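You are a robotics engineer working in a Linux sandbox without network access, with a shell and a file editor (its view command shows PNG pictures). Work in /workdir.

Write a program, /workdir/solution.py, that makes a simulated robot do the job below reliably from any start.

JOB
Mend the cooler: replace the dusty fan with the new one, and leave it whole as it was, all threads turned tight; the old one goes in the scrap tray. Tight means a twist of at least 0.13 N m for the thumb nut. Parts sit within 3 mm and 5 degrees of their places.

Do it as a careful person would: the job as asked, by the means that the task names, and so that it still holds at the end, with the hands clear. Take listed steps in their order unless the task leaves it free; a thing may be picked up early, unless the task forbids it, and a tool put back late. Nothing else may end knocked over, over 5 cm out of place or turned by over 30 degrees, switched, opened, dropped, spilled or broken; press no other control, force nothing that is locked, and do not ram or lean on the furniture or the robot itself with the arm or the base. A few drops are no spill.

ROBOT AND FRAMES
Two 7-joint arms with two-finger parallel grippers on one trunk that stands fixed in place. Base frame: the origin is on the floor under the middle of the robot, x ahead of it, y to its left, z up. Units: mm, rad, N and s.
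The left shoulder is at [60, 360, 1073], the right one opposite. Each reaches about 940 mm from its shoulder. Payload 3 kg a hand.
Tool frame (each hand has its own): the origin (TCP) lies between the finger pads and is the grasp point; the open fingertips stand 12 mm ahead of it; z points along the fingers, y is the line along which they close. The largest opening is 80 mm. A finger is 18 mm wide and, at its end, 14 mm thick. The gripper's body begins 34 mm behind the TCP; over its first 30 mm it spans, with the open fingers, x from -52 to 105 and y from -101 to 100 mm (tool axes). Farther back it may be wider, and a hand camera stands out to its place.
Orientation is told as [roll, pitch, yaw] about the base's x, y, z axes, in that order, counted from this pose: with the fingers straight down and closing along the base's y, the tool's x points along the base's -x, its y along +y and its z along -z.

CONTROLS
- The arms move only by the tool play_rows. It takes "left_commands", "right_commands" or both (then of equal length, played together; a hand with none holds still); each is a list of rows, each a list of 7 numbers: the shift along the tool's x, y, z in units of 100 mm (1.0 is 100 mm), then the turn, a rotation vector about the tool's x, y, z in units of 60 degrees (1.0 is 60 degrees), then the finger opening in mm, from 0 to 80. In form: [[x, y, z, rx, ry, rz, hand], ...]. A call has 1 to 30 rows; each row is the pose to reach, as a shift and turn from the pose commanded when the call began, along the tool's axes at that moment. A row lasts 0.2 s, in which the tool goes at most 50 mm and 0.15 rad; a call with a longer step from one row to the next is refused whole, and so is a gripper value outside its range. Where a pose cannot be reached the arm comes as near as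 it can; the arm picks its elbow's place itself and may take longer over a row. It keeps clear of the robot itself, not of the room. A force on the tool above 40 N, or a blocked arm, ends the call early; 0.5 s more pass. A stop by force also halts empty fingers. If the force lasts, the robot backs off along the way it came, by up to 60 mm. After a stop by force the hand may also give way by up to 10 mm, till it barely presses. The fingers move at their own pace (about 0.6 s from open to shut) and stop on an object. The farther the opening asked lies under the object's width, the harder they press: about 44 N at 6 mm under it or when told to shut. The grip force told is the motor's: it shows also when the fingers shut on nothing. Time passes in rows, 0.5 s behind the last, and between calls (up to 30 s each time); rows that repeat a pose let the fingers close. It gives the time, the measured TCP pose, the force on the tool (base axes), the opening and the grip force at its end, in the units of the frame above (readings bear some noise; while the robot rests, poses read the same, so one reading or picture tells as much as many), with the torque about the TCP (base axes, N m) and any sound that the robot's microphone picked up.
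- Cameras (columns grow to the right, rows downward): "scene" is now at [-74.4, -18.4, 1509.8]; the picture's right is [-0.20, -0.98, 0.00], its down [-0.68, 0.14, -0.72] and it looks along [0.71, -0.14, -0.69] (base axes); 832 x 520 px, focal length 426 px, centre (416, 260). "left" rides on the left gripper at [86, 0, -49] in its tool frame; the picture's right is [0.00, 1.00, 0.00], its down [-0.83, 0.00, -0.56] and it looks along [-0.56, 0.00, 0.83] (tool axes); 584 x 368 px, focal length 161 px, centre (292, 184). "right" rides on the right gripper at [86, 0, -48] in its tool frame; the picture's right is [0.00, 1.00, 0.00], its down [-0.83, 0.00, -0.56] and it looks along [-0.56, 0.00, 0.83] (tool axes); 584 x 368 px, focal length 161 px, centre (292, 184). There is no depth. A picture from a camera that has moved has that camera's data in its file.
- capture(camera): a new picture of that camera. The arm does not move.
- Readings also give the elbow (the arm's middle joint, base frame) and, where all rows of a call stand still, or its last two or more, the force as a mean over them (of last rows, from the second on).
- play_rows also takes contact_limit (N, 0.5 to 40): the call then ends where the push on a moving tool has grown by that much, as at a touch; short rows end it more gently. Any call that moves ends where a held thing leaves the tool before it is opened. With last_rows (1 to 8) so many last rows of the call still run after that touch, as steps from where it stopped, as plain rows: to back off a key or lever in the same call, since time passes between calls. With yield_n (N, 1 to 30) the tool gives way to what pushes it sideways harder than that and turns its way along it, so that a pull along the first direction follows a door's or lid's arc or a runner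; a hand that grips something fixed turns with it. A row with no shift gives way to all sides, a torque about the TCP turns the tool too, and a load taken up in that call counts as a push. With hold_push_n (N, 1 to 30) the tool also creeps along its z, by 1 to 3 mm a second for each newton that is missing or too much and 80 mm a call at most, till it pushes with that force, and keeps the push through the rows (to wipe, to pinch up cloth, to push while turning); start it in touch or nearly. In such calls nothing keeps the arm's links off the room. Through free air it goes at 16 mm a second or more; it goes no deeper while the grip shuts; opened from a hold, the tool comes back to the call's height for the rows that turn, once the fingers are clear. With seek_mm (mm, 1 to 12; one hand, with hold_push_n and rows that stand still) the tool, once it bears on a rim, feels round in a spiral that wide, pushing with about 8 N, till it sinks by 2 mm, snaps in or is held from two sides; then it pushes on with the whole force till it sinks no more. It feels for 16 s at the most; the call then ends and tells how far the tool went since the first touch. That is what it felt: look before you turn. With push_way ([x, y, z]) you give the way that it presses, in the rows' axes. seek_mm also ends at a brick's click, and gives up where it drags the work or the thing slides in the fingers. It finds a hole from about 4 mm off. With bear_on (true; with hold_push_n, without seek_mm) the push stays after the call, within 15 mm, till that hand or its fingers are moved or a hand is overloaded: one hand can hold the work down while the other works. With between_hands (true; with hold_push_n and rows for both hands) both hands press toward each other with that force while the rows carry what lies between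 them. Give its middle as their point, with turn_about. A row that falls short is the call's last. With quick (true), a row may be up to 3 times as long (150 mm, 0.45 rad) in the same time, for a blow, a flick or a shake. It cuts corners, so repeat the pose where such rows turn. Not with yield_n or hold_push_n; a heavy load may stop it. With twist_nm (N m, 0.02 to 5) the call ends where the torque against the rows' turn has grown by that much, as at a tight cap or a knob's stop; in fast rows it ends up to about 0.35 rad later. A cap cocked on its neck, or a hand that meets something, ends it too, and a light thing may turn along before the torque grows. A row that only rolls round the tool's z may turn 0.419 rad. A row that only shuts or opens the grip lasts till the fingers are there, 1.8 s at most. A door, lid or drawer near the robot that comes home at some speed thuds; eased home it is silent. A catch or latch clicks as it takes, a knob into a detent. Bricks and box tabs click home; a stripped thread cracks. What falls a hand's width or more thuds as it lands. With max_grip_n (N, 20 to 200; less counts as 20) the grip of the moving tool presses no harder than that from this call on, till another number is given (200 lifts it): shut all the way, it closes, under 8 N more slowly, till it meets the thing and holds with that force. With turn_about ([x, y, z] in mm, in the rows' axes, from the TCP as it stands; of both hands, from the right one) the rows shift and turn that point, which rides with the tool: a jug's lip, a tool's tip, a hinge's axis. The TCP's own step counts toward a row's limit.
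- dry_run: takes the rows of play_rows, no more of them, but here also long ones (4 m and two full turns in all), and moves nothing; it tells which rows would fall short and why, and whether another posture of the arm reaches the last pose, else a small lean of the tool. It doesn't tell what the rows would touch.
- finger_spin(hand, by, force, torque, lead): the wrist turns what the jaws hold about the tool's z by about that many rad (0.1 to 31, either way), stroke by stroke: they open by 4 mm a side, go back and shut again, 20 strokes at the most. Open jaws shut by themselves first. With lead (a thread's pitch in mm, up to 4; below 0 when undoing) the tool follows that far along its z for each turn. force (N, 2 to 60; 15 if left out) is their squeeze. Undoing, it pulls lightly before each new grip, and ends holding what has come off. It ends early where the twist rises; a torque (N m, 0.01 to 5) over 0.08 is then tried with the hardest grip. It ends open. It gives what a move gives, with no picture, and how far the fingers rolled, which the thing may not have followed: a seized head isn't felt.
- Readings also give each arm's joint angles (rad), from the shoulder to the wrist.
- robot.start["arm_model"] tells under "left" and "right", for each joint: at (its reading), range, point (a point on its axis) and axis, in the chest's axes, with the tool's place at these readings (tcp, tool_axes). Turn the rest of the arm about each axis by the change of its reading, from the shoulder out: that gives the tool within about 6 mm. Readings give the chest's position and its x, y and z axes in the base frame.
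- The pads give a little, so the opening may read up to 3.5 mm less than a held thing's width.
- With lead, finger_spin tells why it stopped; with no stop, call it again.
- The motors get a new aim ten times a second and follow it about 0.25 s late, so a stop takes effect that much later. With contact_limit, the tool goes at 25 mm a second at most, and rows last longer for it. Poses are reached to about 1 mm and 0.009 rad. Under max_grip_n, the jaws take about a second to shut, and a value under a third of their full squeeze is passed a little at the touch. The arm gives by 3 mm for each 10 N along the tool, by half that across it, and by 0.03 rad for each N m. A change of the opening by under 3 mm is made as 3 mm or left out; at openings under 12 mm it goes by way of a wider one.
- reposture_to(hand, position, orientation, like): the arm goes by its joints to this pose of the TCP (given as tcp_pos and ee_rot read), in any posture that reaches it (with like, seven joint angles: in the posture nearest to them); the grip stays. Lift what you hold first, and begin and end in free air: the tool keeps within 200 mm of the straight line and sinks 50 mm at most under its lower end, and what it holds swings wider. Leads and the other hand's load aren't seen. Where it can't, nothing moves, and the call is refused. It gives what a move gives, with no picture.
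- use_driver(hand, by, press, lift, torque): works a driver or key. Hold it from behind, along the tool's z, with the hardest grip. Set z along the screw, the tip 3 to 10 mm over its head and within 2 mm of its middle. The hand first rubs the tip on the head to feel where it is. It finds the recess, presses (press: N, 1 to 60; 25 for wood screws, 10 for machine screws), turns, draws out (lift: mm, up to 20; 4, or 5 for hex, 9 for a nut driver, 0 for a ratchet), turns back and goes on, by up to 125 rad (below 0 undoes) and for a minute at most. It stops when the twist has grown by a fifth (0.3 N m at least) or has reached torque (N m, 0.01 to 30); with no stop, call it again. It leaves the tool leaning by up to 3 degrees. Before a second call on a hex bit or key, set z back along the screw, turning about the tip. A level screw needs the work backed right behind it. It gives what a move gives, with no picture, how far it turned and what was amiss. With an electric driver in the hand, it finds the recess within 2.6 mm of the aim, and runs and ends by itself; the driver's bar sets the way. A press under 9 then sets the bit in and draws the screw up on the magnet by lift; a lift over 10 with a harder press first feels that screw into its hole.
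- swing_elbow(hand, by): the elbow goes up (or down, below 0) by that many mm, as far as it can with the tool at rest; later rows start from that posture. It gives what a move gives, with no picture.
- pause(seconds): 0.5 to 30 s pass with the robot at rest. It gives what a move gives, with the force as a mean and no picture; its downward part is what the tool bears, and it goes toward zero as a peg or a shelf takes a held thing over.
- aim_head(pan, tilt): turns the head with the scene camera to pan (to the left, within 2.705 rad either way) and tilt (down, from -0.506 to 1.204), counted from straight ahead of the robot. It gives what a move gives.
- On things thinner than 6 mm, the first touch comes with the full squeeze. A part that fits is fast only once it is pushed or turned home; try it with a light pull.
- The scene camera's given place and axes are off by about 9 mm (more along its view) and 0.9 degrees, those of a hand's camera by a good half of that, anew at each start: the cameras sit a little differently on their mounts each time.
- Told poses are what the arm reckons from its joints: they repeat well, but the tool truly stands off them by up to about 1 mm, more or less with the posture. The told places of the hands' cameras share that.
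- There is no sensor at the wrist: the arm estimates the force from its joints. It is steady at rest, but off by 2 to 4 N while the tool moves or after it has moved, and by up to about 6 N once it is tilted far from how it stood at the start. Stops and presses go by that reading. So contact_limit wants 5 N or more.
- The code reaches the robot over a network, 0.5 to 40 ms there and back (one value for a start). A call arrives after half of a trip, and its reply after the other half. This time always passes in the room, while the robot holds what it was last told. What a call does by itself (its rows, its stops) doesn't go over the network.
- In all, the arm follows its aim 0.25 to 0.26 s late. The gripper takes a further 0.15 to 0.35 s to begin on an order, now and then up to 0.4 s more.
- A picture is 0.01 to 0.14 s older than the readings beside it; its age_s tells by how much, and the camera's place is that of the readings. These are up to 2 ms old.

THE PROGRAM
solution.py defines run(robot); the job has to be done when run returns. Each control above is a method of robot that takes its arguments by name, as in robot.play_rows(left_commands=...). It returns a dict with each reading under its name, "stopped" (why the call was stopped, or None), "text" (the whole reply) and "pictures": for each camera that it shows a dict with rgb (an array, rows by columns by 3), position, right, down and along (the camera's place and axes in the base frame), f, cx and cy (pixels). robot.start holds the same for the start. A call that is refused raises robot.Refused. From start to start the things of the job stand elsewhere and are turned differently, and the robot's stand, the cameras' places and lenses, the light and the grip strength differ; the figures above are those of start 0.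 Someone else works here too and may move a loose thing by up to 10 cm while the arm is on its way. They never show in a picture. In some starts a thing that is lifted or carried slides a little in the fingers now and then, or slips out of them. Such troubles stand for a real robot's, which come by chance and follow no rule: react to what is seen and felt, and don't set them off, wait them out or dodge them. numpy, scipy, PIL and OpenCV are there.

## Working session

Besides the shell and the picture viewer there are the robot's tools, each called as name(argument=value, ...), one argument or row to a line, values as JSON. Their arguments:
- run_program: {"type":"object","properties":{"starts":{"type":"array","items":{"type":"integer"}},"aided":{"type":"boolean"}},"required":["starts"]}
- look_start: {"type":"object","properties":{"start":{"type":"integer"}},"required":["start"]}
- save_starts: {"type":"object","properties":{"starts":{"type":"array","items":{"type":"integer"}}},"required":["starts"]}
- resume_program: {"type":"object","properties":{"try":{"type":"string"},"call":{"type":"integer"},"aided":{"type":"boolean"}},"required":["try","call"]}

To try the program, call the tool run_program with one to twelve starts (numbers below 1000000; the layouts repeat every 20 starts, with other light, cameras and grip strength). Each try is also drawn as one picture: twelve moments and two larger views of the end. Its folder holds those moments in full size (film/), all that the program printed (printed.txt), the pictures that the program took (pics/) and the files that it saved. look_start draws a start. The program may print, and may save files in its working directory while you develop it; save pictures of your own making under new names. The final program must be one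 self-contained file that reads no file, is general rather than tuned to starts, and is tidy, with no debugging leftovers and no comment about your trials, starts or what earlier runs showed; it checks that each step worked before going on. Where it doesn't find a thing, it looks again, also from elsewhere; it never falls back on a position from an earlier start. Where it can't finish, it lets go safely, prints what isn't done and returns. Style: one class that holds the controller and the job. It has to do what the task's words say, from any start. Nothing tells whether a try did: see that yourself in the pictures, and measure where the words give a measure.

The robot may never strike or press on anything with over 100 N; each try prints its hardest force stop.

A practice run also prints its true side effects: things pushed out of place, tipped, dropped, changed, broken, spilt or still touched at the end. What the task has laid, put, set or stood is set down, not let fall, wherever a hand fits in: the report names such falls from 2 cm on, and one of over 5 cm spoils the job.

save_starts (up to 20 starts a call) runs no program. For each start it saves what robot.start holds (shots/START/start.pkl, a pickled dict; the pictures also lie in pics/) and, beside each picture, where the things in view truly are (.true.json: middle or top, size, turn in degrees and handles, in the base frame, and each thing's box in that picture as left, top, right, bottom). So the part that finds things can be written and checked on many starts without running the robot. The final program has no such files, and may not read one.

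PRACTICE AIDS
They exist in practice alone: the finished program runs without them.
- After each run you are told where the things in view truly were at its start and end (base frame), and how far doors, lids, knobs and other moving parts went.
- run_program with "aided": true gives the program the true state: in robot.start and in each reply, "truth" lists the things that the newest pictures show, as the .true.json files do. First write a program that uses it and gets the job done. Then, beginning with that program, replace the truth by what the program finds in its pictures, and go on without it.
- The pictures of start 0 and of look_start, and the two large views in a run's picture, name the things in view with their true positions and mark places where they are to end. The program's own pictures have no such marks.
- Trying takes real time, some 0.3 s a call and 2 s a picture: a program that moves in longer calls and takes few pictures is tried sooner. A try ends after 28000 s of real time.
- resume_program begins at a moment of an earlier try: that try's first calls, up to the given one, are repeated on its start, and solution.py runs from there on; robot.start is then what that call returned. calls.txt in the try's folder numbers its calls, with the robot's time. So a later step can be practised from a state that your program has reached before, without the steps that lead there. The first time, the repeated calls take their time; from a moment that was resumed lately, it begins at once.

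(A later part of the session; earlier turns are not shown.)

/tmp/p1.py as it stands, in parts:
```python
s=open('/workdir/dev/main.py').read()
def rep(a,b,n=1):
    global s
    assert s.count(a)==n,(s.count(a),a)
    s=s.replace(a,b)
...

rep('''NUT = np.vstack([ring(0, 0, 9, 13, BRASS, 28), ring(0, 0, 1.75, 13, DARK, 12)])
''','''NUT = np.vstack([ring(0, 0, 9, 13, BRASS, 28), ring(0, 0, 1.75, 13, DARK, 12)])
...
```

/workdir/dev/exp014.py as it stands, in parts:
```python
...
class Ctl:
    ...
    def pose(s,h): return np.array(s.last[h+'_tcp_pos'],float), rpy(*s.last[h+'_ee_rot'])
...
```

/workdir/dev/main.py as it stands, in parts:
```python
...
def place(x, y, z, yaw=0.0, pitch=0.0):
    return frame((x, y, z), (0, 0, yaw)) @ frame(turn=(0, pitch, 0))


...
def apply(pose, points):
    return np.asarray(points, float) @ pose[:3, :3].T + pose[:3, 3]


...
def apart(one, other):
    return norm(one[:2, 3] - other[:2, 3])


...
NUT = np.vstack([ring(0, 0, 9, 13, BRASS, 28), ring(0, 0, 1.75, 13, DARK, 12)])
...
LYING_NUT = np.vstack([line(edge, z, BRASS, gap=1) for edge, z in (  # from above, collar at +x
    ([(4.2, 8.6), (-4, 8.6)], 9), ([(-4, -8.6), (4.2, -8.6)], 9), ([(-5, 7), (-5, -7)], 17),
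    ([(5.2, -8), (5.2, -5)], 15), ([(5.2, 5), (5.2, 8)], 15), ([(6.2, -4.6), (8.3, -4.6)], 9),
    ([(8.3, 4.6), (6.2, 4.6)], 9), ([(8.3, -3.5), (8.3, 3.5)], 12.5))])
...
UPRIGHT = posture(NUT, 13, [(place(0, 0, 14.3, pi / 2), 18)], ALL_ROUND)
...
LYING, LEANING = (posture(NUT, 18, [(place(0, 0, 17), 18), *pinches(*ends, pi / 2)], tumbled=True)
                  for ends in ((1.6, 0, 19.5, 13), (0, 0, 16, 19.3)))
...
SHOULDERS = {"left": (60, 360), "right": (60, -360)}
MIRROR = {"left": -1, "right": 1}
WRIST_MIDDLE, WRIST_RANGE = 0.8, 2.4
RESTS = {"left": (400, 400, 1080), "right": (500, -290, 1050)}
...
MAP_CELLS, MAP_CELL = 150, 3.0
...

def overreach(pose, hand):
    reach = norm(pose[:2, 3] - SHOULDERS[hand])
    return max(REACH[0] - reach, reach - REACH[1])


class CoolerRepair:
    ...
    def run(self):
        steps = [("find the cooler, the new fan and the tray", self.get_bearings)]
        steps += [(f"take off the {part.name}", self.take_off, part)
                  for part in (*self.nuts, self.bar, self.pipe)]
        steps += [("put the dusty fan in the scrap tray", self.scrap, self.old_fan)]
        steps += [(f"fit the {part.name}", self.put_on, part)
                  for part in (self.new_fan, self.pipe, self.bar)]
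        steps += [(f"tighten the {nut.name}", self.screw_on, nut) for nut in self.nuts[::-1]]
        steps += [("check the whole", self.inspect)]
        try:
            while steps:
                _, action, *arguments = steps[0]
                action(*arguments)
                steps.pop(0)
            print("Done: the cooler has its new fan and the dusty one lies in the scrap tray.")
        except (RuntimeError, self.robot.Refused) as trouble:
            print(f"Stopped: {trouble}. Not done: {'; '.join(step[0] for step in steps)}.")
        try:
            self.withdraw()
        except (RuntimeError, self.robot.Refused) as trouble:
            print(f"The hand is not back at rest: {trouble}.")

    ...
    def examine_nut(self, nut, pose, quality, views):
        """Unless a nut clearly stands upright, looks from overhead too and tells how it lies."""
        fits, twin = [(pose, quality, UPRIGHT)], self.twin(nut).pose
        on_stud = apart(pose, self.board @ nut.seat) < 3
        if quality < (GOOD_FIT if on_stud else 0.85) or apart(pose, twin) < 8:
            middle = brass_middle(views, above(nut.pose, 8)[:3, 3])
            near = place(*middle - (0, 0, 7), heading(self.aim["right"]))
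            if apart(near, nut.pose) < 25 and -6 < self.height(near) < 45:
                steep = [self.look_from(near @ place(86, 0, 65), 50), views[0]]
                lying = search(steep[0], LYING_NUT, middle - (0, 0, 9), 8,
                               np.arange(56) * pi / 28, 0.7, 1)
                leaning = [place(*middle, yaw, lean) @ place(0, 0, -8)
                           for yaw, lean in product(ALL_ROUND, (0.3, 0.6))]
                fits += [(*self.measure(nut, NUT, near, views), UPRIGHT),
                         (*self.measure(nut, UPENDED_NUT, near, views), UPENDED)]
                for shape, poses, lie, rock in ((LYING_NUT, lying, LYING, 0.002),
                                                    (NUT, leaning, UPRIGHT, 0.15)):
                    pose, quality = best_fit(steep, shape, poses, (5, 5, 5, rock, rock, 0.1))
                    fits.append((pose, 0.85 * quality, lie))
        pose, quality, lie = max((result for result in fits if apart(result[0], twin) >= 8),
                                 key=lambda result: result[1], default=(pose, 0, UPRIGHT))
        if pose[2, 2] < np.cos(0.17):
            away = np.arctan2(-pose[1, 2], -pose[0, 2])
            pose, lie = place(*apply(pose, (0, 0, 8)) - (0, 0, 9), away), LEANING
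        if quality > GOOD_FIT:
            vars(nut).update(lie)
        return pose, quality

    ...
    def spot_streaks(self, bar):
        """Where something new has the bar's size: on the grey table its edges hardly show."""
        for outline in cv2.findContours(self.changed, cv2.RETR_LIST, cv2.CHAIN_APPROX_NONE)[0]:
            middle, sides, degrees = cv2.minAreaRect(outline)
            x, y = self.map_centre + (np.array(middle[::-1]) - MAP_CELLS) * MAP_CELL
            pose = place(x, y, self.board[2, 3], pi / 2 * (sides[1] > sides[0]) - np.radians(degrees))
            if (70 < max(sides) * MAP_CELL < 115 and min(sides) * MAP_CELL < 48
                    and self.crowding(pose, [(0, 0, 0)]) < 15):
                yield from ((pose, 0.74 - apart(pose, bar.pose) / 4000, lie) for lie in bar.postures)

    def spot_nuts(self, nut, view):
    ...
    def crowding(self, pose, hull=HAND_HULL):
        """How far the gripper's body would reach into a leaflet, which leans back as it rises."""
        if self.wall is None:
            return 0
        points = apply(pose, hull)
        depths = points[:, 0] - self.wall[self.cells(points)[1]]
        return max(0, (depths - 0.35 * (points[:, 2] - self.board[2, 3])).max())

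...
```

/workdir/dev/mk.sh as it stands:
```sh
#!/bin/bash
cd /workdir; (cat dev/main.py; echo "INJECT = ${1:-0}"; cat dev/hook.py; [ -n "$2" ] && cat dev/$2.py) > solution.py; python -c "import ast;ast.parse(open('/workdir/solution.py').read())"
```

run_program(
  starts=[1,7,10,11],
  aided=true,
)

```text
start 1: the program ran to its end; ended at 769 s after 450 calls; force stops 0; side effects: none; picture: runs/034_start1/film.png
truly, at the start (base frame, mm): new fan middle [463.0, 60.0, 746.0], turned -150.0 degrees; copper heat pipe middle [548.0, -131.0, 762.0], turned -90.0 degrees; clamp bar middle [540.0, -78.0, 777.0], turned -90.0 degrees; thumb nut middle [540.0, -48.0, 781.0], turned -90.0 degrees; thumb nut middle [540.0, -108.0, 781.0], turned -90.0 degrees; dusty fan middle [504.0, -172.0, 760.0], turned -90.0 degrees; scrap tray top [547.0, -345.0, 744.0], turned -90.0 degrees; scrap tray middle [547.0, -345.0, 751.0], turned -90.0 degrees; leaflet middle [766.0, -172.0, 873.0], turned -88.0 degrees; rubber foot middle [407.0, 265.0, 746.0], turned -95.0 degrees; rubber foot middle [467.0, 265.0, 746.0], turned -81.0 degrees; plug block middle [537.0, 265.0, 750.0], turned -82.0 degrees; battery cover middle [487.0, 345.0, 750.0], turned 2.0 degrees
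truly, at the end (base frame, mm): new fan middle [463.0, 60.0, 746.0], turned -150.0 degrees; copper heat pipe middle [548.0, -131.0, 762.0], turned -90.0 degrees; clamp bar middle [514.0, -66.0, 760.0], turned -98.0 degrees; thumb nut middle [561.0, 32.0, 746.0], turned 84.0 degrees; thumb nut middle [380.0, -108.0, 746.0], turned 90.0 degrees; dusty fan middle [504.0, -172.0, 760.0], turned -90.0 degrees; scrap tray top [547.0, -345.0, 744.0], turned -90.0 degrees; scrap tray middle [547.0, -345.0, 751.0], turned -90.0 degrees; battery cell middle [395.0, 450.0, 753.0], turned -180.0 degrees; battery cover middle [487.0, 345.0, 750.0], turned 2.0 degrees; rubber foot middle [407.0, 265.0, 746.0], turned -95.0 degrees; protection board middle [442.0, 550.0, 753.0], turned -90.0 degrees; leaflet middle [766.0, -172.0, 873.0], turned -88.0 degrees; rubber foot middle [467.0, 265.0, 746.0], turned -81.0 degrees; cell holder middle [403.0, 550.0, 745.0], turned -90.0 degrees; plug block middle [537.0, 265.0, 750.0], turned -82.0 degrees

start 7: the program ran to its end; ended at 623 s after 324 calls; force stops 0; side effects: none; picture: runs/034_start7/film.png
truly, at the start (base frame, mm): new fan middle [583.0, 162.0, 746.0], turned -35.0 degrees; copper heat pipe middle [548.0, -131.0, 762.0], turned -90.0 degrees; clamp bar middle [540.0, -78.0, 777.0], turned -90.0 degrees; thumb nut middle [540.0, -48.0, 781.0], turned -90.0 degrees; thumb nut middle [540.0, -108.0, 781.0], turned -90.0 degrees; dusty fan middle [504.0, -172.0, 760.0], turned -90.0 degrees; scrap tray top [547.0, -345.0, 744.0], turned -90.0 degrees; scrap tray middle [547.0, -345.0, 751.0], turned -90.0 degrees; plug block middle [537.0, 265.0, 750.0], turned -82.0 degrees; rubber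 foot middle [467.0, 265.0, 746.0], turned -81.0 degrees; battery cover middle [487.0, 345.0, 750.0], turned 2.0 degrees; leaflet middle [758.0, -242.0, 873.0], turned -98.0 degrees; rubber foot middle [407.0, 265.0, 746.0], turned -95.0 degrees
truly, at the end (base frame, mm): new fan middle [583.0, 162.0, 746.0], turned -35.0 degrees; copper heat pipe middle [548.0, -131.0, 762.0], turned -90.0 degrees; clamp bar middle [619.0, 33.0, 746.0], turned -90.0 degrees; thumb nut middle [540.0, 34.0, 746.0], turned 71.0 degrees; thumb nut middle [380.0, -107.0, 746.0], turned 73.0 degrees; dusty fan middle [504.0, -172.0, 760.0], turned -90.0 degrees; scrap tray top [547.0, -345.0, 744.0], turned -90.0 degrees; scrap tray middle [547.0, -345.0, 751.0], turned -90.0 degrees; battery cell middle [395.0, 450.0, 753.0], turned -180.0 degrees; leaflet middle [758.0, -242.0, 873.0], turned -98.0 degrees; battery cover middle [487.0, 345.0, 750.0], turned 2.0 degrees; rubber foot middle [407.0, 265.0, 746.0], turned -95.0 degrees; protection board middle [442.0, 550.0, 753.0], turned -90.0 degrees; rubber foot middle [467.0, 265.0, 746.0], turned -81.0 degrees; cell holder middle [403.0, 550.0, 745.0], turned -90.0 degrees; plug block middle [537.0, 265.0, 750.0], turned -82.0 degrees

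start 10: the program ran to its end; ended at 678 s after 421 calls; force stops 1, the hardest at 40 N; side effects: none; picture: runs/034_start10/film.png
truly, at the start (base frame, mm): new fan middle [637.0, -15.0, 746.0], turned 100.0 degrees; copper heat pipe middle [698.0, -231.0, 762.0], turned -90.0 degrees; clamp bar middle [690.0, -178.0, 777.0], turned -90.0 degrees; thumb nut middle [690.0, -148.0, 781.0], turned -90.0 degrees; thumb nut middle [690.0, -208.0, 781.0], turned -90.0 degrees; dusty fan middle [654.0, -272.0, 760.0], turned -90.0 degrees; scrap tray top [697.0, -445.0, 744.0], turned -90.0 degrees; rubber foot middle [557.0, 165.0, 746.0], turned -95.0 degrees; rubber foot middle [617.0, 165.0, 746.0], turned -81.0 degrees; scrap tray middle [697.0, -445.0, 751.0], turned -90.0 degrees; battery cover middle [637.0, 245.0, 750.0], turned 2.0 degrees; plug block middle [687.0, 165.0, 750.0], turned -82.0 degrees
truly, at the end (base frame, mm): new fan middle [637.0, -15.0, 746.0], turned 100.0 degrees; copper heat pipe middle [698.0, -231.0, 762.0], turned -90.0 degrees; clamp bar middle [645.0, -159.0, 760.0], turned -51.0 degrees; thumb nut middle [681.0, -77.0, 746.0], turned -54.0 degrees; thumb nut middle [530.0, -207.0, 746.0], turned -36.0 degrees; dusty fan middle [654.0, -272.0, 760.0], turned -90.0 degrees; scrap tray top [697.0, -445.0, 744.0], turned -90.0 degrees; battery cell middle [545.0, 350.0, 753.0], turned -180.0 degrees; cell holder middle [553.0, 450.0, 745.0], turned -90.0 degrees; protection board middle [592.0, 450.0, 753.0], turned -90.0 degrees; scrap tray middle [697.0, -445.0, 751.0], turned -90.0 degrees; battery cover middle [637.0, 245.0, 750.0], turned 2.0 degrees; rubber foot middle [557.0, 165.0, 746.0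], turned -95.0 degrees

start 11: the program ran to its end; ended at 728 s after 390 calls; force stops 0; side effects: none; picture: runs/034_start11/film.png
truly, at the start (base frame, mm): new fan middle [505.0, 151.0, 746.0], turned -31.0 degrees; copper heat pipe middle [598.0, -131.0, 762.0], turned -90.0 degrees; clamp bar middle [590.0, -78.0, 777.0], turned -90.0 degrees; thumb nut middle [590.0, -48.0, 781.0], turned -90.0 degrees; thumb nut middle [590.0, -108.0, 781.0], turned -90.0 degrees; dusty fan middle [554.0, -172.0, 760.0], turned -90.0 degrees; scrap tray top [597.0, -345.0, 744.0], turned -90.0 degrees; scrap tray middle [597.0, -345.0, 751.0], turned -90.0 degrees; rubber foot middle [517.0, 265.0, 746.0], turned -81.0 degrees; plug block middle [587.0, 265.0, 750.0], turned -82.0 degrees; rubber foot middle [457.0, 265.0, 746.0], turned -95.0 degrees; battery cover middle [537.0, 345.0, 750.0], turned 2.0 degrees; leaflet middle [819.0, -84.0, 873.0], turned -99.0 degrees; battery cell middle [445.0, 450.0, 753.0], turned -180.0 degrees
truly, at the end (base frame, mm): new fan middle [505.0, 151.0, 746.0], turned -31.0 degrees; copper heat pipe middle [598.0, -131.0, 762.0], turned -90.0 degrees; clamp bar middle [633.0, 90.0, 746.0], turned -141.0 degrees; thumb nut middle [620.0, 33.0, 746.0], turned 71.0 degrees; thumb nut middle [550.0, 32.0, 746.0], turned 66.0 degrees; dusty fan middle [554.0, -172.0, 760.0], turned -90.0 degrees; scrap tray top [597.0, -345.0, 744.0], turned -90.0 degrees; scrap tray middle [597.0, -345.0, 751.0], turned -90.0 degrees; battery cell middle [445.0, 450.0, 753.0], turned -180.0 degrees; battery cover middle [537.0, 345.0, 750.0], turned 2.0 degrees; rubber foot middle [457.0, 265.0, 746.0], turned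 -95.0 degrees; protection board middle [492.0, 550.0, 753.0], turned -90.0 degrees; cell holder middle [453.0, 550.0, 745.0], turned -90.0 degrees; rubber foot middle [517.0, 265.0, 746.0], turned -81.0 degrees; plug block middle [587.0, 265.0, 750.0], turned -82.0 degrees; leaflet middle [819.0, -84.0, 873.0], turned -99.0 degrees
```

```bash
cd /workdir; python dev/ld.py $(ls runs | grep ^034_)
```

```text
== 034_start1
bar (-38 15 ) -> (-38 11 18 yaw 30 TILT 115) H L w5/4 P L w75/74 P set_dF set_dF set_dF H L !! OK 0; H L w75/74 
bar (-48 21 ) -> (-26 12 18 yaw -8 TILT 180) H L w24/0 pickF L w6/0 pickF L w24/0 pickF L w6/0 pickF L w24/0 pickF L w6/0 pickF L w6/0 pickF L w24/0 pickF L w24/0 pickF L w6/0 pickF !! FAIL no; 
== 034_start10
bar (-51 -6 ) -> (-63 -7 20 yaw 182 TILT 133) H L w6/0 pickF L w6/5 P L !! OK 0; L w6/21 
bar (-34 24 ) -> (-45 18 18 yaw 39 TILT 180) H L w6/0 pickF L w6/0 pickF L w24/0 pickF L w6/0 pickF L w24/0 pickF L w6/0 pickF L w24/0 pickF L w6/0 pickF L w24/0 pickF L w6/0 pickF !! FAIL no; 
== 034_start11
bar (-50 -30 ) -> (-57 -32 22 yaw 22 TILT 109) H L w5/3 P L w75/74 P set_dF H L !! OK 0; L w75/73 
bar (-132 -2 ) -> (-109 -10 6 yaw 178 TILT 0) H L !! OK 0; L w75/73 
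bar (-142 18 ) -> (-138 60 6 yaw 163 TILT 0) H L !! OK 0; L w75/21 
bar (-62 -7 ) -> (-44 -4 20 yaw 177 TILT 90) H L w75/74 P set_dF H L !! OK 0; 
== 034_start7
bar (-29 -16 ) -> (79 112 6 yaw 0 TILT 0) H L !! OK 0; L w6/0 
bar (-160 15 ) -> (79 112 6 yaw 0 TILT 0) H L !! OK 0; L w6/0 
bar (-52 6 ) -> (79 112 6 yaw 0 TILT 0) H L !! OK 0; L w6/0 
bar (-146 -32 ) -> (79 112 6 yaw 0 TILT 0) H L !! OK 0; 
```

```bash
cd /workdir; grep -v " fit \[" runs/034_start11/log.txt | awk '/DROP bar/{n++} n==1' | cut -c1-200 | head -70; echo; grep -v " fit \[" runs/034_start1/log.txt | awk '/DROP bar/{n++} n==1' | cut -c1-200 | sed -n 20,80p
```

```text
 !! DROP bar (-50 -30 |
 !! LANDED clamp bar [([-57.2, -31.5, 22.3], 22.0, 109)]
 > locate clamp bar t=400
   > hunt clamp bar view [0] t=407
   < hunt  ('(-58.4 -35.9 0.0 | 0.0 0.0 -159.0)', [([-57.2, -31.5, 22.3], 22.0, 109)])
 < locate  ('(-63.9 -33.7 15.9 | -0.5 -0.8 -157.4)', [([-57.2, -31.5, 22.3], 22.0, 109)])
 > pick clamp bar t=422
   > reach_for clamp bar -0.00 t=422
   < reach_for True ('right', '(-72.0 -8.6 33.7 | -0.1 -0.7 112.6)')
   shut 5 3.4
 < pick True 
 > lay_aside clamp bar t=434
   > free_spot clamp bar [0] t=434
   < free_spot (-160.0 -30.1 0.0 | 0.0 0.0 -180.0) 
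   > set_down clamp bar (-160.0 -30.1 0.0 | 0.0 0.0 -180.0) t=434
     > feel_down (-158.0 -3.1 17.0 | 0.0 0.0 90.0) 8 t=436
     < feel_down -0.92 ('(-157.5 -3.0 16.1 | -0.1 0.5 89.8)', [-0.4, -0.4, -1.9], 3.4)
   < set_down True 
 > locate clamp bar t=442
 < locate  ('(-159.3 -32.9 3.6 | 7.0 7.4 -178.8)', [([-152.2, -30.5, 6.3], 0.0, 90)])
 > pick clamp bar t=446
   > reach_for clamp bar -0.00 t=446
     swing (-63, -314.0) -> (-23, -279.1) None tcp moved [-0.8  0.3 -0.7] dt 1.3
   < reach_for True ('right', '(-159.3 -30.5 19.5 | 0.1 -17.6 178.1)')
   shut 75 73.7
 < pick True 
 > lay_aside clamp bar t=461
   > free_spot clamp bar [0] t=461
   < free_spot (39.9 230.0 0.0 | 0.0 0.0 90.0) 
   > set_down clamp bar (39.9 230.0 0.0 | 0.0 0.0 90.0) t=461
     !! short 215 (39.9 235.7 52.9 | 0.0 45.0 90.0) (13.4 200.8 55.8 | 0.1 36.7 101.3) [0.993, 1.429, -0.442, 0.511, -0.063, 1.628, -0.925]
   < set_down False 
   > free_spot clamp bar [1] t=466
   < free_spot (39.9 170.0 0.0 | 0.0 0.0 135.0) 
   > set_down clamp bar (39.9 170.0 0.0 | 0.0 0.0 135.0) t=466
     > feel_down (35.9 174.1 16.0 | 0.0 45.0 135.0) 8 t=468
     < feel_down -1.62 ('(36.0 175.1 14.4 | 0.1 45.1 135.1)', [2.1, 0.7, -0.1], 73.7)
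   < set_down True 
 > locate clamp bar t=474
   > hunt clamp bar view [0] t=480
     swing (68, -160.8) -> (-6, -219.0) None tcp moved [0.  0.3 1.4] dt 1.6
   < hunt  ('(41.7 165.8 -0.0 | -0.0 -0.0 130.7)', [([42.8, 166.5, 6.3], -49.0, 0)])
 < locate  ('(42.1 165.9 -0.3 | -0.0 0.0 130.7)', [([42.8, 166.5, 6.3], -49.0, 0)])
 !! OK 0
 > locate clamp bar t=506
   swing (-25, -198.0) -> (0, -178.0) None tcp moved [-0.1  0.9 -0.5] dt 1.0
 < locate  ('(42.2 165.8 -0.7 | -0.1 -0.0 130.7)', [([42.8, 166.5, 6.3], -49.0, 0)])
 swing (-67, -224.0) -> (-101, -256.0) None tcp moved [-0.4 -0.2 -0.2] dt 1.2
 shut 74.7 73.3

 < locate  ('(-159.8 54.0 4.0 | 3.2 7.0 -179.4)', [([-153.2, 57.1, 3.9], 0.0, 90)])
 > pick clamp bar t=438
   > reach_for clamp bar -0.00 t=438
     swing (-52, -263.1) -> (-27, -245.1) None tcp moved [ 0.4 -0.9  0.4] dt 1.0
   < reach_for True ('right', '(-159.7 55.1 20.0 | 0.0 -18.5 179.2)')
   shut 75 73.6
 < pick True 
 > lay_aside clamp bar t=452
   > free_spot clamp bar [0] t=452
   < free_spot (59.7 180.1 0.0 | 0.0 0.0 90.1) 
   > set_down clamp bar (59.7 180.1 0.0 | 0.0 0.0 90.1) t=452
     !! short 214 (59.7 185.8 53.1 | 0.0 45.0 90.1) (47.1 179.9 54.0 | 0.1 41.9 94.7) [0.995, 1.466, -0.482, 0.454, -0.042, 1.766, -0.84]
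   < set_down False 
   > free_spot clamp bar [1] t=457
   < free_spot (9.7 210.0 0.0 | 0.0 0.0 90.1) 
   > set_down clamp bar (9.7 210.0 0.0 | 0.0 0.0 90.1) t=457
     !! short 215 (9.7 215.7 52.2 | 0.0 45.0 90.1) (45.5 181.0 53.2 | 0.0 41.8 94.7) [1.03, 1.422, -0.506, 0.555, -0.021, 1.719, -0.84]
   < set_down False 
   > free_spot clamp bar [2] t=458
   < free_spot (109.7 190.2 0.0 | 0.0 0.0 90.1) 
   > set_down clamp bar (109.7 190.2 0.0 | 0.0 0.0 90.1) t=458
     !! short 216 (109.7 195.9 52.2 | 0.0 45.0 90.1) (45.4 181.0 53.3 | 0.0 41.8 94.7) [1.03, 1.422, -0.506, 0.555, -0.023, 1.719, -0.84]
   < set_down False 
   > free_spot clamp bar [3] t=459
   < free_spot (-60.4 219.9 0.0 | 0.0 0.0 90.1) 
   > set_down clamp bar (-60.4 219.9 0.0 | 0.0 0.0 90.1) t=459
     > feel_down (-60.4 225.6 16.0 | 0.0 45.0 90.1) 8 t=462
     < feel_down -2.61 ('(-60.3 225.3 13.4 | -0.0 45.1 89.7)', [-0.6, -0.2, 2.0], 73.6)
   < set_down True 
 > locate clamp bar t=468
   > hunt clamp bar view [0] t=475
   < hunt  ('(-60.6 210.4 0.0 | -0.0 0.0 90.6)', [([-60.2, 210.1, 3.9], -90.0, 0)])
 < locate  ('(-59.9 210.0 0.2 | 0.0 -0.0 90.4)', [([-60.2, 210.1, 3.9], -90.0, 0)])
 !! OK 0
 > locate clamp bar t=502
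   > hunt clamp bar view [0] t=511
     swing (53, -183.1) -> (4, -219.1) None tcp moved [0.6 0.  0.4] dt 1.5
   < hunt  ('(-60.7 209.9 0.0 | -0.0 0.0 90.6)', [([-60.2, 210.1, 3.9], -90.0, 0)])
   swing (-83, -218.1) -> (-7, -169.9) None tcp moved [-0.5 -0.3 -0.2] dt 1.4
 < locate  ('(-59.8 210.1 0.1 | -0.0 -0.0 90.4)', [([-60.2, 210.1, 3.9], -90.0, 0)])
 swing (84, -68.1) -> (56, -82.9) None tcp moved [-0.1 -0.5 -0.5] dt 1.3
 shut 74.6 73.6
```

```bash
cd /workdir; cat > /tmp/p9.py <<'EOF'
exec(open('/tmp/p1.py').read().split("rep('''NUT =")[0])
rep('''def overreach(pose, hand):
    reach = norm(pose[:2, 3] - SHOULDERS[hand])
''','''def overreach(pose, hand):
    reach = norm(apply(pose, WRIST)[:2] - SHOULDERS[hand])
''')
rep('''WRIST_MIDDLE, WRIST_RANGE = 0.8, 2.4''','''WRIST, WRIST_MIDDLE, WRIST_RANGE = (0, 0, 230), 0.8, 2.4''')
rep('''            pose = place(x, y, self.board[2, 3], pi / 2 * (sides[1] > sides[0]) - np.radians(degrees))
            if (70 < max(sides) * MAP_CELL < 115 and min(sides) * MAP_CELL < 48
                    and self.crowding(pose, [(0, 0, 0)]) < 15):
                yield from ((pose, 0.74 - apart(pose, bar.pose) / 4000, lie) for lie in bar.postures)
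''','''            pose = place(x, y, self.board[2, 3], np.radians(90 * (sides[1] > sides[0]) - degrees))
            if (70 < max(sides) * MAP_CELL < 115 and min(sides) * MAP_CELL < 48
                    and self.crowding(pose, [(0, 0, 0)]) < 15):
                for lie in bar.postures:
                    yield pose, 0.74 - apart(pose, bar.pose) / 4000, lie
''')
rep('''                for shape, poses, lie, rock in ((LYING_NUT, lying, LYING, 0.002),
                                                    (NUT, leaning, UPRIGHT, 0.15)):''','''                for shape, poses, lie, rock in ((LYING_NUT, lying, LYING, 0.002),
                                                (NUT, leaning, UPRIGHT, 0.15)):''')
open('/workdir/dev/main.py','w').write(s)
EOF
python /tmp/p9.py; awk 'length>100{print FILENAME": "FNR}' dev/main.py; dev/mk.sh 0 test_bar2
```

```text
(no output)
```

run_program(
  starts=[2,5,13,19],
  aided=true,
)

```text
start 2: the program ran to its end; ended at 668 s after 381 calls; force stops 1, the hardest at 40 N; side effects: none; picture: runs/035_start2/film.png
truly, at the start (base frame, mm): new fan middle [432.0, -89.0, 746.0], turned 96.0 degrees; copper heat pipe middle [598.0, -131.0, 762.0], turned -90.0 degrees; clamp bar middle [590.0, -78.0, 777.0], turned -90.0 degrees; thumb nut middle [590.0, -48.0, 781.0], turned -90.0 degrees; thumb nut middle [590.0, -108.0, 781.0], turned -90.0 degrees; dusty fan middle [554.0, -172.0, 760.0], turned -90.0 degrees; scrap tray top [597.0, -345.0, 744.0], turned -90.0 degrees; scrap tray middle [597.0, -345.0, 751.0], turned -90.0 degrees; plug block middle [587.0, 265.0, 750.0], turned -82.0 degrees; rubber foot middle [517.0, 265.0, 746.0], turned -81.0 degrees; leaflet middle [794.0, -213.0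, 873.0], turned -83.0 degrees; rubber foot middle [457.0, 265.0, 746.0], turned -95.0 degrees; battery cover middle [537.0, 345.0, 750.0], turned 2.0 degrees
truly, at the end (base frame, mm): new fan middle [432.0, -89.0, 746.0], turned 96.0 degrees; copper heat pipe middle [598.0, -131.0, 762.0], turned -90.0 degrees; clamp bar middle [589.0, -77.0, 777.0], turned -90.0 degrees; thumb nut middle [590.0, 33.0, 746.0], turned 87.0 degrees; thumb nut middle [520.0, 33.0, 746.0], turned 74.0 degrees; dusty fan middle [554.0, -172.0, 760.0], turned -90.0 degrees; scrap tray top [597.0, -345.0, 744.0], turned -90.0 degrees; scrap tray middle [597.0, -345.0, 751.0], turned -90.0 degrees; battery cell middle [445.0, 450.0, 753.0], turned -180.0 degrees; battery cover middle [537.0, 345.0, 750.0], turned 2.0 degrees; rubber foot middle [457.0, 265.0, 746.0], turned -95.0 degrees; protection board middle [492.0, 550.0, 753.0], turned -90.0 degrees; leaflet middle [794.0, -213.0, 873.0], turned -83.0 degrees; cell holder middle [453.0, 550.0, 745.0], turned -90.0 degrees; rubber foot middle [517.0, 265.0, 746.0], turned -81.0 degrees; plug block middle [587.0, 265.0, 750.0], turned -82.0 degrees

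start 5: the program ran to its end; ended at 634 s after 358 calls; force stops 0; side effects: none; picture: runs/035_start5/film.png
truly, at the start (base frame, mm): new fan middle [553.0, 84.0, 746.0], turned -162.0 degrees; copper heat pipe middle [598.0, -181.0, 762.0], turned -90.0 degrees; clamp bar middle [590.0, -128.0, 777.0], turned -90.0 degrees; thumb nut middle [590.0, -98.0, 781.0], turned -90.0 degrees; thumb nut middle [590.0, -158.0, 781.0], turned -90.0 degrees; dusty fan middle [554.0, -222.0, 760.0], turned -90.0 degrees; scrap tray top [597.0, -395.0, 744.0], turned -90.0 degrees; scrap tray middle [597.0, -395.0, 751.0], turned -90.0 degrees; plug block middle [587.0, 215.0, 750.0], turned -82.0 degrees; rubber foot middle [517.0, 215.0, 746.0], turned -81.0 degrees; rubber foot middle [457.0, 215.0, 746.0], turned -95.0 degrees; battery cover middle [537.0, 295.0, 750.0], turned 2.0 degrees; leaflet middle [885.0, -173.0, 873.0], turned -85.0 degrees
truly, at the end (base frame, mm): new fan middle [553.0, 84.0, 746.0], turned -162.0 degrees; copper heat pipe middle [598.0, -181.0, 762.0], turned -90.0 degrees; clamp bar middle [590.0, -127.0, 777.0], turned -90.0 degrees; thumb nut middle [590.0, -18.0, 746.0], turned 84.0 degrees; thumb nut middle [691.0, -207.0, 746.0], turned 77.0 degrees; dusty fan middle [554.0, -222.0, 760.0], turned -90.0 degrees; scrap tray top [597.0, -395.0, 744.0], turned -90.0 degrees; battery cell middle [445.0, 400.0, 753.0], turned 180.0 degrees; scrap tray middle [597.0, -395.0, 751.0], turned -90.0 degrees; protection board middle [492.0, 500.0, 753.0], turned -90.0 degrees; cell holder middle [453.0, 500.0, 745.0], turned -90.0 degrees; battery cover middle [537.0, 295.0, 750.0], turned 2.0 degrees; rubber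 foot middle [457.0, 215.0, 746.0], turned -95.0 degrees; rubber foot middle [517.0, 215.0, 746.0], turned -81.0 degrees; plug block middle [587.0, 215.0, 750.0], turned -82.0 degrees

start 13: the program ran to its end; ended at 657 s after 363 calls; force stops 1, the hardest at 40 N; side effects: none; picture: runs/035_start13/film.png
truly, at the start (base frame, mm): new fan middle [580.0, -202.0, 746.0], turned -143.0 degrees; copper heat pipe middle [498.0, -131.0, 762.0], turned -90.0 degrees; clamp bar middle [490.0, -78.0, 777.0], turned -90.0 degrees; thumb nut middle [490.0, -48.0, 781.0], turned -90.0 degrees; thumb nut middle [490.0, -108.0, 781.0], turned -90.0 degrees; dusty fan middle [454.0, -172.0, 760.0], turned -90.0 degrees; scrap tray top [497.0, -345.0, 744.0], turned -90.0 degrees; plug block middle [487.0, 265.0, 750.0], turned -82.0 degrees; scrap tray middle [497.0, -345.0, 751.0], turned -90.0 degrees; rubber foot middle [417.0, 265.0, 746.0], turned -81.0 degrees; battery cover middle [437.0, 345.0, 750.0], turned 2.0 degrees; rubber foot middle [357.0, 265.0, 746.0], turned -95.0 degrees; leaflet middle [755.0, -259.0, 873.0], turned -87.0 degrees
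truly, at the end (base frame, mm): new fan middle [580.0, -202.0, 746.0], turned -143.0 degrees; copper heat pipe middle [498.0, -131.0, 762.0], turned -90.0 degrees; clamp bar middle [490.0, -77.0, 777.0], turned -90.0 degrees; thumb nut middle [520.0, 32.0, 746.0], turned 80.0 degrees; thumb nut middle [450.0, 33.0, 746.0], turned 93.0 degrees; dusty fan middle [454.0, -172.0, 760.0], turned -90.0 degrees; scrap tray top [497.0, -345.0, 744.0], turned -90.0 degrees; scrap tray middle [497.0, -345.0, 751.0], turned -90.0 degrees; battery cover middle [437.0, 345.0, 750.0], turned 2.0 degrees; battery cell middle [345.0, 450.0, 753.0], turned -180.0 degrees; leaflet middle [755.0, -259.0, 873.0], turned -87.0 degrees; protection board middle [392.0, 550.0, 753.0], turned -90.0 degrees; rubber foot middle [417.0, 265.0, 746.0], turned -81.0 degrees; rubber foot middle [357.0, 265.0, 746.0], turned -95.0 degrees; plug block middle [487.0, 265.0, 750.0], turned -82.0 degrees; cell holder middle [353.0, 550.0, 745.0], turned -90.0 degrees

start 19: the program ran to its end; ended at 631 s after 358 calls; force stops 0; side effects: none; picture: runs/035_start19/film.png
truly, at the start (base frame, mm): new fan middle [698.0, 60.0, 746.0], turned 24.0 degrees; copper heat pipe middle [548.0, -181.0, 762.0], turned -90.0 degrees; clamp bar middle [540.0, -128.0, 777.0], turned -90.0 degrees; thumb nut middle [540.0, -98.0, 781.0], turned -90.0 degrees; thumb nut middle [540.0, -158.0, 781.0], turned -90.0 degrees; dusty fan middle [504.0, -222.0, 760.0], turned -90.0 degrees; scrap tray top [547.0, -395.0, 744.0], turned -90.0 degrees; plug block middle [537.0, 215.0, 750.0], turned -82.0 degrees; rubber foot middle [467.0, 215.0, 746.0], turned -81.0 degrees; rubber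 foot middle [407.0, 215.0, 746.0], turned -95.0 degrees; battery cover middle [487.0, 295.0, 750.0], turned 2.0 degrees; scrap tray middle [547.0, -395.0, 751.0], turned -90.0 degrees; battery cell middle [395.0, 400.0, 753.0], turned -180.0 degrees; leaflet middle [759.0, -262.0, 873.0], turned -83.0 degrees
truly, at the end (base frame, mm): new fan middle [698.0, 60.0, 746.0], turned 24.0 degrees; copper heat pipe middle [548.0, -181.0, 762.0], turned -90.0 degrees; clamp bar middle [540.0, -127.0, 777.0], turned -90.0 degrees; thumb nut middle [540.0, -18.0, 746.0], turned 76.0 degrees; thumb nut middle [380.0, -158.0, 746.0], turned 82.0 degrees; dusty fan middle [504.0, -222.0, 760.0], turned -90.0 degrees; scrap tray top [547.0, -395.0, 744.0], turned -90.0 degrees; scrap tray middle [547.0, -395.0, 751.0], turned -90.0 degrees; battery cell middle [395.0, 400.0, 753.0], turned -180.0 degrees; leaflet middle [759.0, -262.0, 873.0], turned -83.0 degrees; protection board middle [442.0, 500.0, 753.0], turned -90.0 degrees; cell holder middle [403.0, 500.0, 745.0], turned -90.0 degrees; battery cover middle [487.0, 295.0, 750.0], turned 2.0 degrees; rubber foot middle [407.0, 215.0, 746.0], turned -95.0 degrees; rubber foot middle [467.0, 215.0, 746.0], turned -81.0 degrees; plug block middle [537.0, 215.0, 750.0], turned -82.0 degrees
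```

```bash
cd /workdir; python dev/ld.py $(ls runs | grep ^035_); for r in 035_start2 035_start13; do grep -v " fit \[" runs/$r/log.txt | grep -B14 -A10 '!! call' | cut -c1-220; echo; done
```

```text
== 035_start13
moved (77 11 ) H L !! OK 1.3 False; L w6/5 P 
moved (39 186 ) H L !! OK 1.7 False; L w6/5 P 
moved (47 3 ) H L !! OK 2.2 False; L w6/5 P 
moved (51 17 ) H L !! OK 1.7 False; L w6/5 P L 
== 035_start19
moved (96 11 ) H L !! OK 1.0 False; L w6/5 P 
moved (50 -38 ) H L !! OK 0.8 False; L w6/5 P 
moved (76 -150 ) H L !! OK 0.5 False; L w6/5 P 
moved (76 -35 ) H L !! OK 0.8 False; L w6/5 P L 
== 035_start2
moved (92 36 ) H L !! OK 0.9 False; L w6/5 P 
moved (72 -36 ) H L !! OK 0.5 False; L w6/5 P 
moved (57 20 ) H L !! OK 0.7 False; L w6/5 P 
moved (83 22 ) H L !! OK 0.9 False; L w6/5 P L 
== 035_start5
moved (89 -8 ) H L !! OK 1.7 False; L w6/5 P 
moved (33 -6 ) H L !! OK 1.1 False; L w6/5 P 
moved (58 -38 ) H L !! OK 0.8 False; L w6/5 P 
moved (63 8 ) H L !! OK 1.5 False; L w6/5 P L 
   < locate  ('(-139.5 100.9 -0.1 | 0.1 0.0 0.1)', [([-139.2, 100.6, 4.3], 0.0, 0)])
 > locate clamp bar t=369
 < locate  ('(-139.5 100.9 -0.3 | 0.2 0.0 0.1)', [([-139.2, 100.6, 4.3], 0.0, 0)])
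 > pick clamp bar t=376
   > reach_for clamp bar -0.00 t=376
   < reach_for True ('right', '(-139.4 100.9 17.3 | -0.2 -0.4 90.0)')
   shut 6 4.9
   > check_hold clamp bar t=383
   < check_hold True (4.9, 48.2, '(-139.5 101.1 -0.3 | 0.6 0.3 -0.0)')
 < pick True 
 > set_down clamp bar (-152.3 191.9 0.0 | 0.0 0.0 35.6) t=385
   > check_slide clamp bar t=387
   < check_slide  held z 17.5
   > feel_down (-152.3 191.9 17.5 | 0.0 0.0 125.6) 8 t=387
     !! call 167 stopped in row 13 (right hand): the force on the tool passed its limit at 40 N (the readings are from after the stop); the commanded pose is now the measured one
   < feel_down 1.66 ('(-151.6 192.5 19.2 | 0.1 -0.2 125.7)', [2.2, 2.1, 3.2], 4.8)
 < set_down True 
 !! DROP moved (92 36 |
 > locate clamp bar t=397
   > hunt clamp bar view [0] t=404
   < hunt  ('(-151.3 191.7 0.0 | 0.1 -0.0 35.7)', [([-152.2, 191.6, 4.3], 36.0, 0)])
   swing (-45, -182.0) -> (-5, -158.9) None tcp moved [-1.3  0.3  0.9] dt 1.1
 < locate  ('(-151.4 192.0 0.2 | 0.1 -0.0 35.6)', [([-152.2, 191.6, 4.3], 36.0, 0)])
 !! OK 0.9 False
 > locate clamp bar t=425

     > free_spot clamp bar [0] t=356
     < free_spot (100.0 80.0 0.0 | 0.0 0.0 0.2) 
     > set_down clamp bar (100.0 80.0 0.0 | 0.0 0.0 0.2) t=356
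       !! route back 20 depth 0 (0.1 -0.5 55.5 | 0.0 -0.1 90.0) (100.0 80.0 17.5 | 0.0 0.0 90.2)
       > feel_down (100.0 80.0 17.5 | 0.0 0.0 90.2) 8 t=358
       < feel_down -0.79 ('(100.2 80.3 16.7 | 0.0 0.0 90.2)', [0.4, -0.6, 2.0], 5.0)
     < set_down True 
   > locate clamp bar t=364
   < locate  ('(100.0 80.4 -0.1 | 0.1 0.0 0.2)', [([101.4, 80.3, 4.9], 0.0, 0)])
 > locate clamp bar t=373
 < locate  ('(100.1 80.4 -0.1 | 0.1 -0.0 0.2)', [([101.4, 80.3, 4.9], 0.0, 0)])
 > pick clamp bar t=380
   > reach_for clamp bar -0.00 t=380
   < reach_for True ('right', '(100.3 80.1 17.2 | 0.1 0.1 90.4)')
   !! call 162 stopped in row 1 (right hand): the force on the tool passed its limit at 40 N (the readings are from after the stop); the commanded pose is now the measured one
   shut 6 4.6
   > check_hold clamp bar t=387
   < check_hold True (4.6, 47.4, '(100.2 80.4 -0.1 | 0.0 0.1 0.4)')
 < pick True 
 > set_down clamp bar (144.9 143.6 0.0 | 0.0 0.0 11.0) t=388
   > check_slide clamp bar t=390
   < check_slide  held z 17.4
   > feel_down (145.0 143.3 17.4 | 0.0 0.0 101.0) 8 t=390
   < feel_down -0.17 ('(145.7 143.6 17.2 | 0.1 0.1 101.2)', [2.0, 0.7, 1.1], 4.6)
 < set_down True 
```

```bash
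cd /workdir; cat > /tmp/p10.py <<'EOF'
exec(open('/tmp/p1.py').read().split("rep('''NUT =")[0])
rep('''        except (RuntimeError, self.robot.Refused) as trouble:
            print(f"Stopped''','''        except Exception as trouble:
            print(f"Stopped''')
open('/workdir/dev/main.py','w').write(s)
EOF
python /tmp/p10.py; cat > /tmp/un.py <<'EOF'
import ast,collections,re,sys
src=open('/workdir/dev/main.py').read(); t=ast.parse(src)
words=collections.Counter(re.findall(r'[A-Za-z_]\w*',src))
for n in ast.walk(t):
    if isinstance(n,(ast.FunctionDef,ast.ClassDef)) and words[n.name]<2: print('def',n.name)
    if isinstance(n,ast.Name) and isinstance(n.ctx,ast.Store) and words[n.id]<2: print('name',n.id)
    if isinstance(n,ast.Attribute) and isinstance(n.ctx,ast.Store) and words[n.attr]<2: print('attr',n.attr)
    if isinstance(n,ast.FunctionDef):
        loads={x.id for x in ast.walk(n) if isinstance(x,ast.Name) and isinstance(x.ctx,ast.Load)}
        stores={x.id for x in ast.walk(n) if isinstance(x,ast.Name) and isinstance(x.ctx,ast.Store)}|{a.arg for a in n.args.args}
        u=stores-loads-{'_','self'}
        if u: print(n.name,'unused',u)
EOF
python /tmp/un.py; dev/mk.sh 0
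```

```text
def __init__
```

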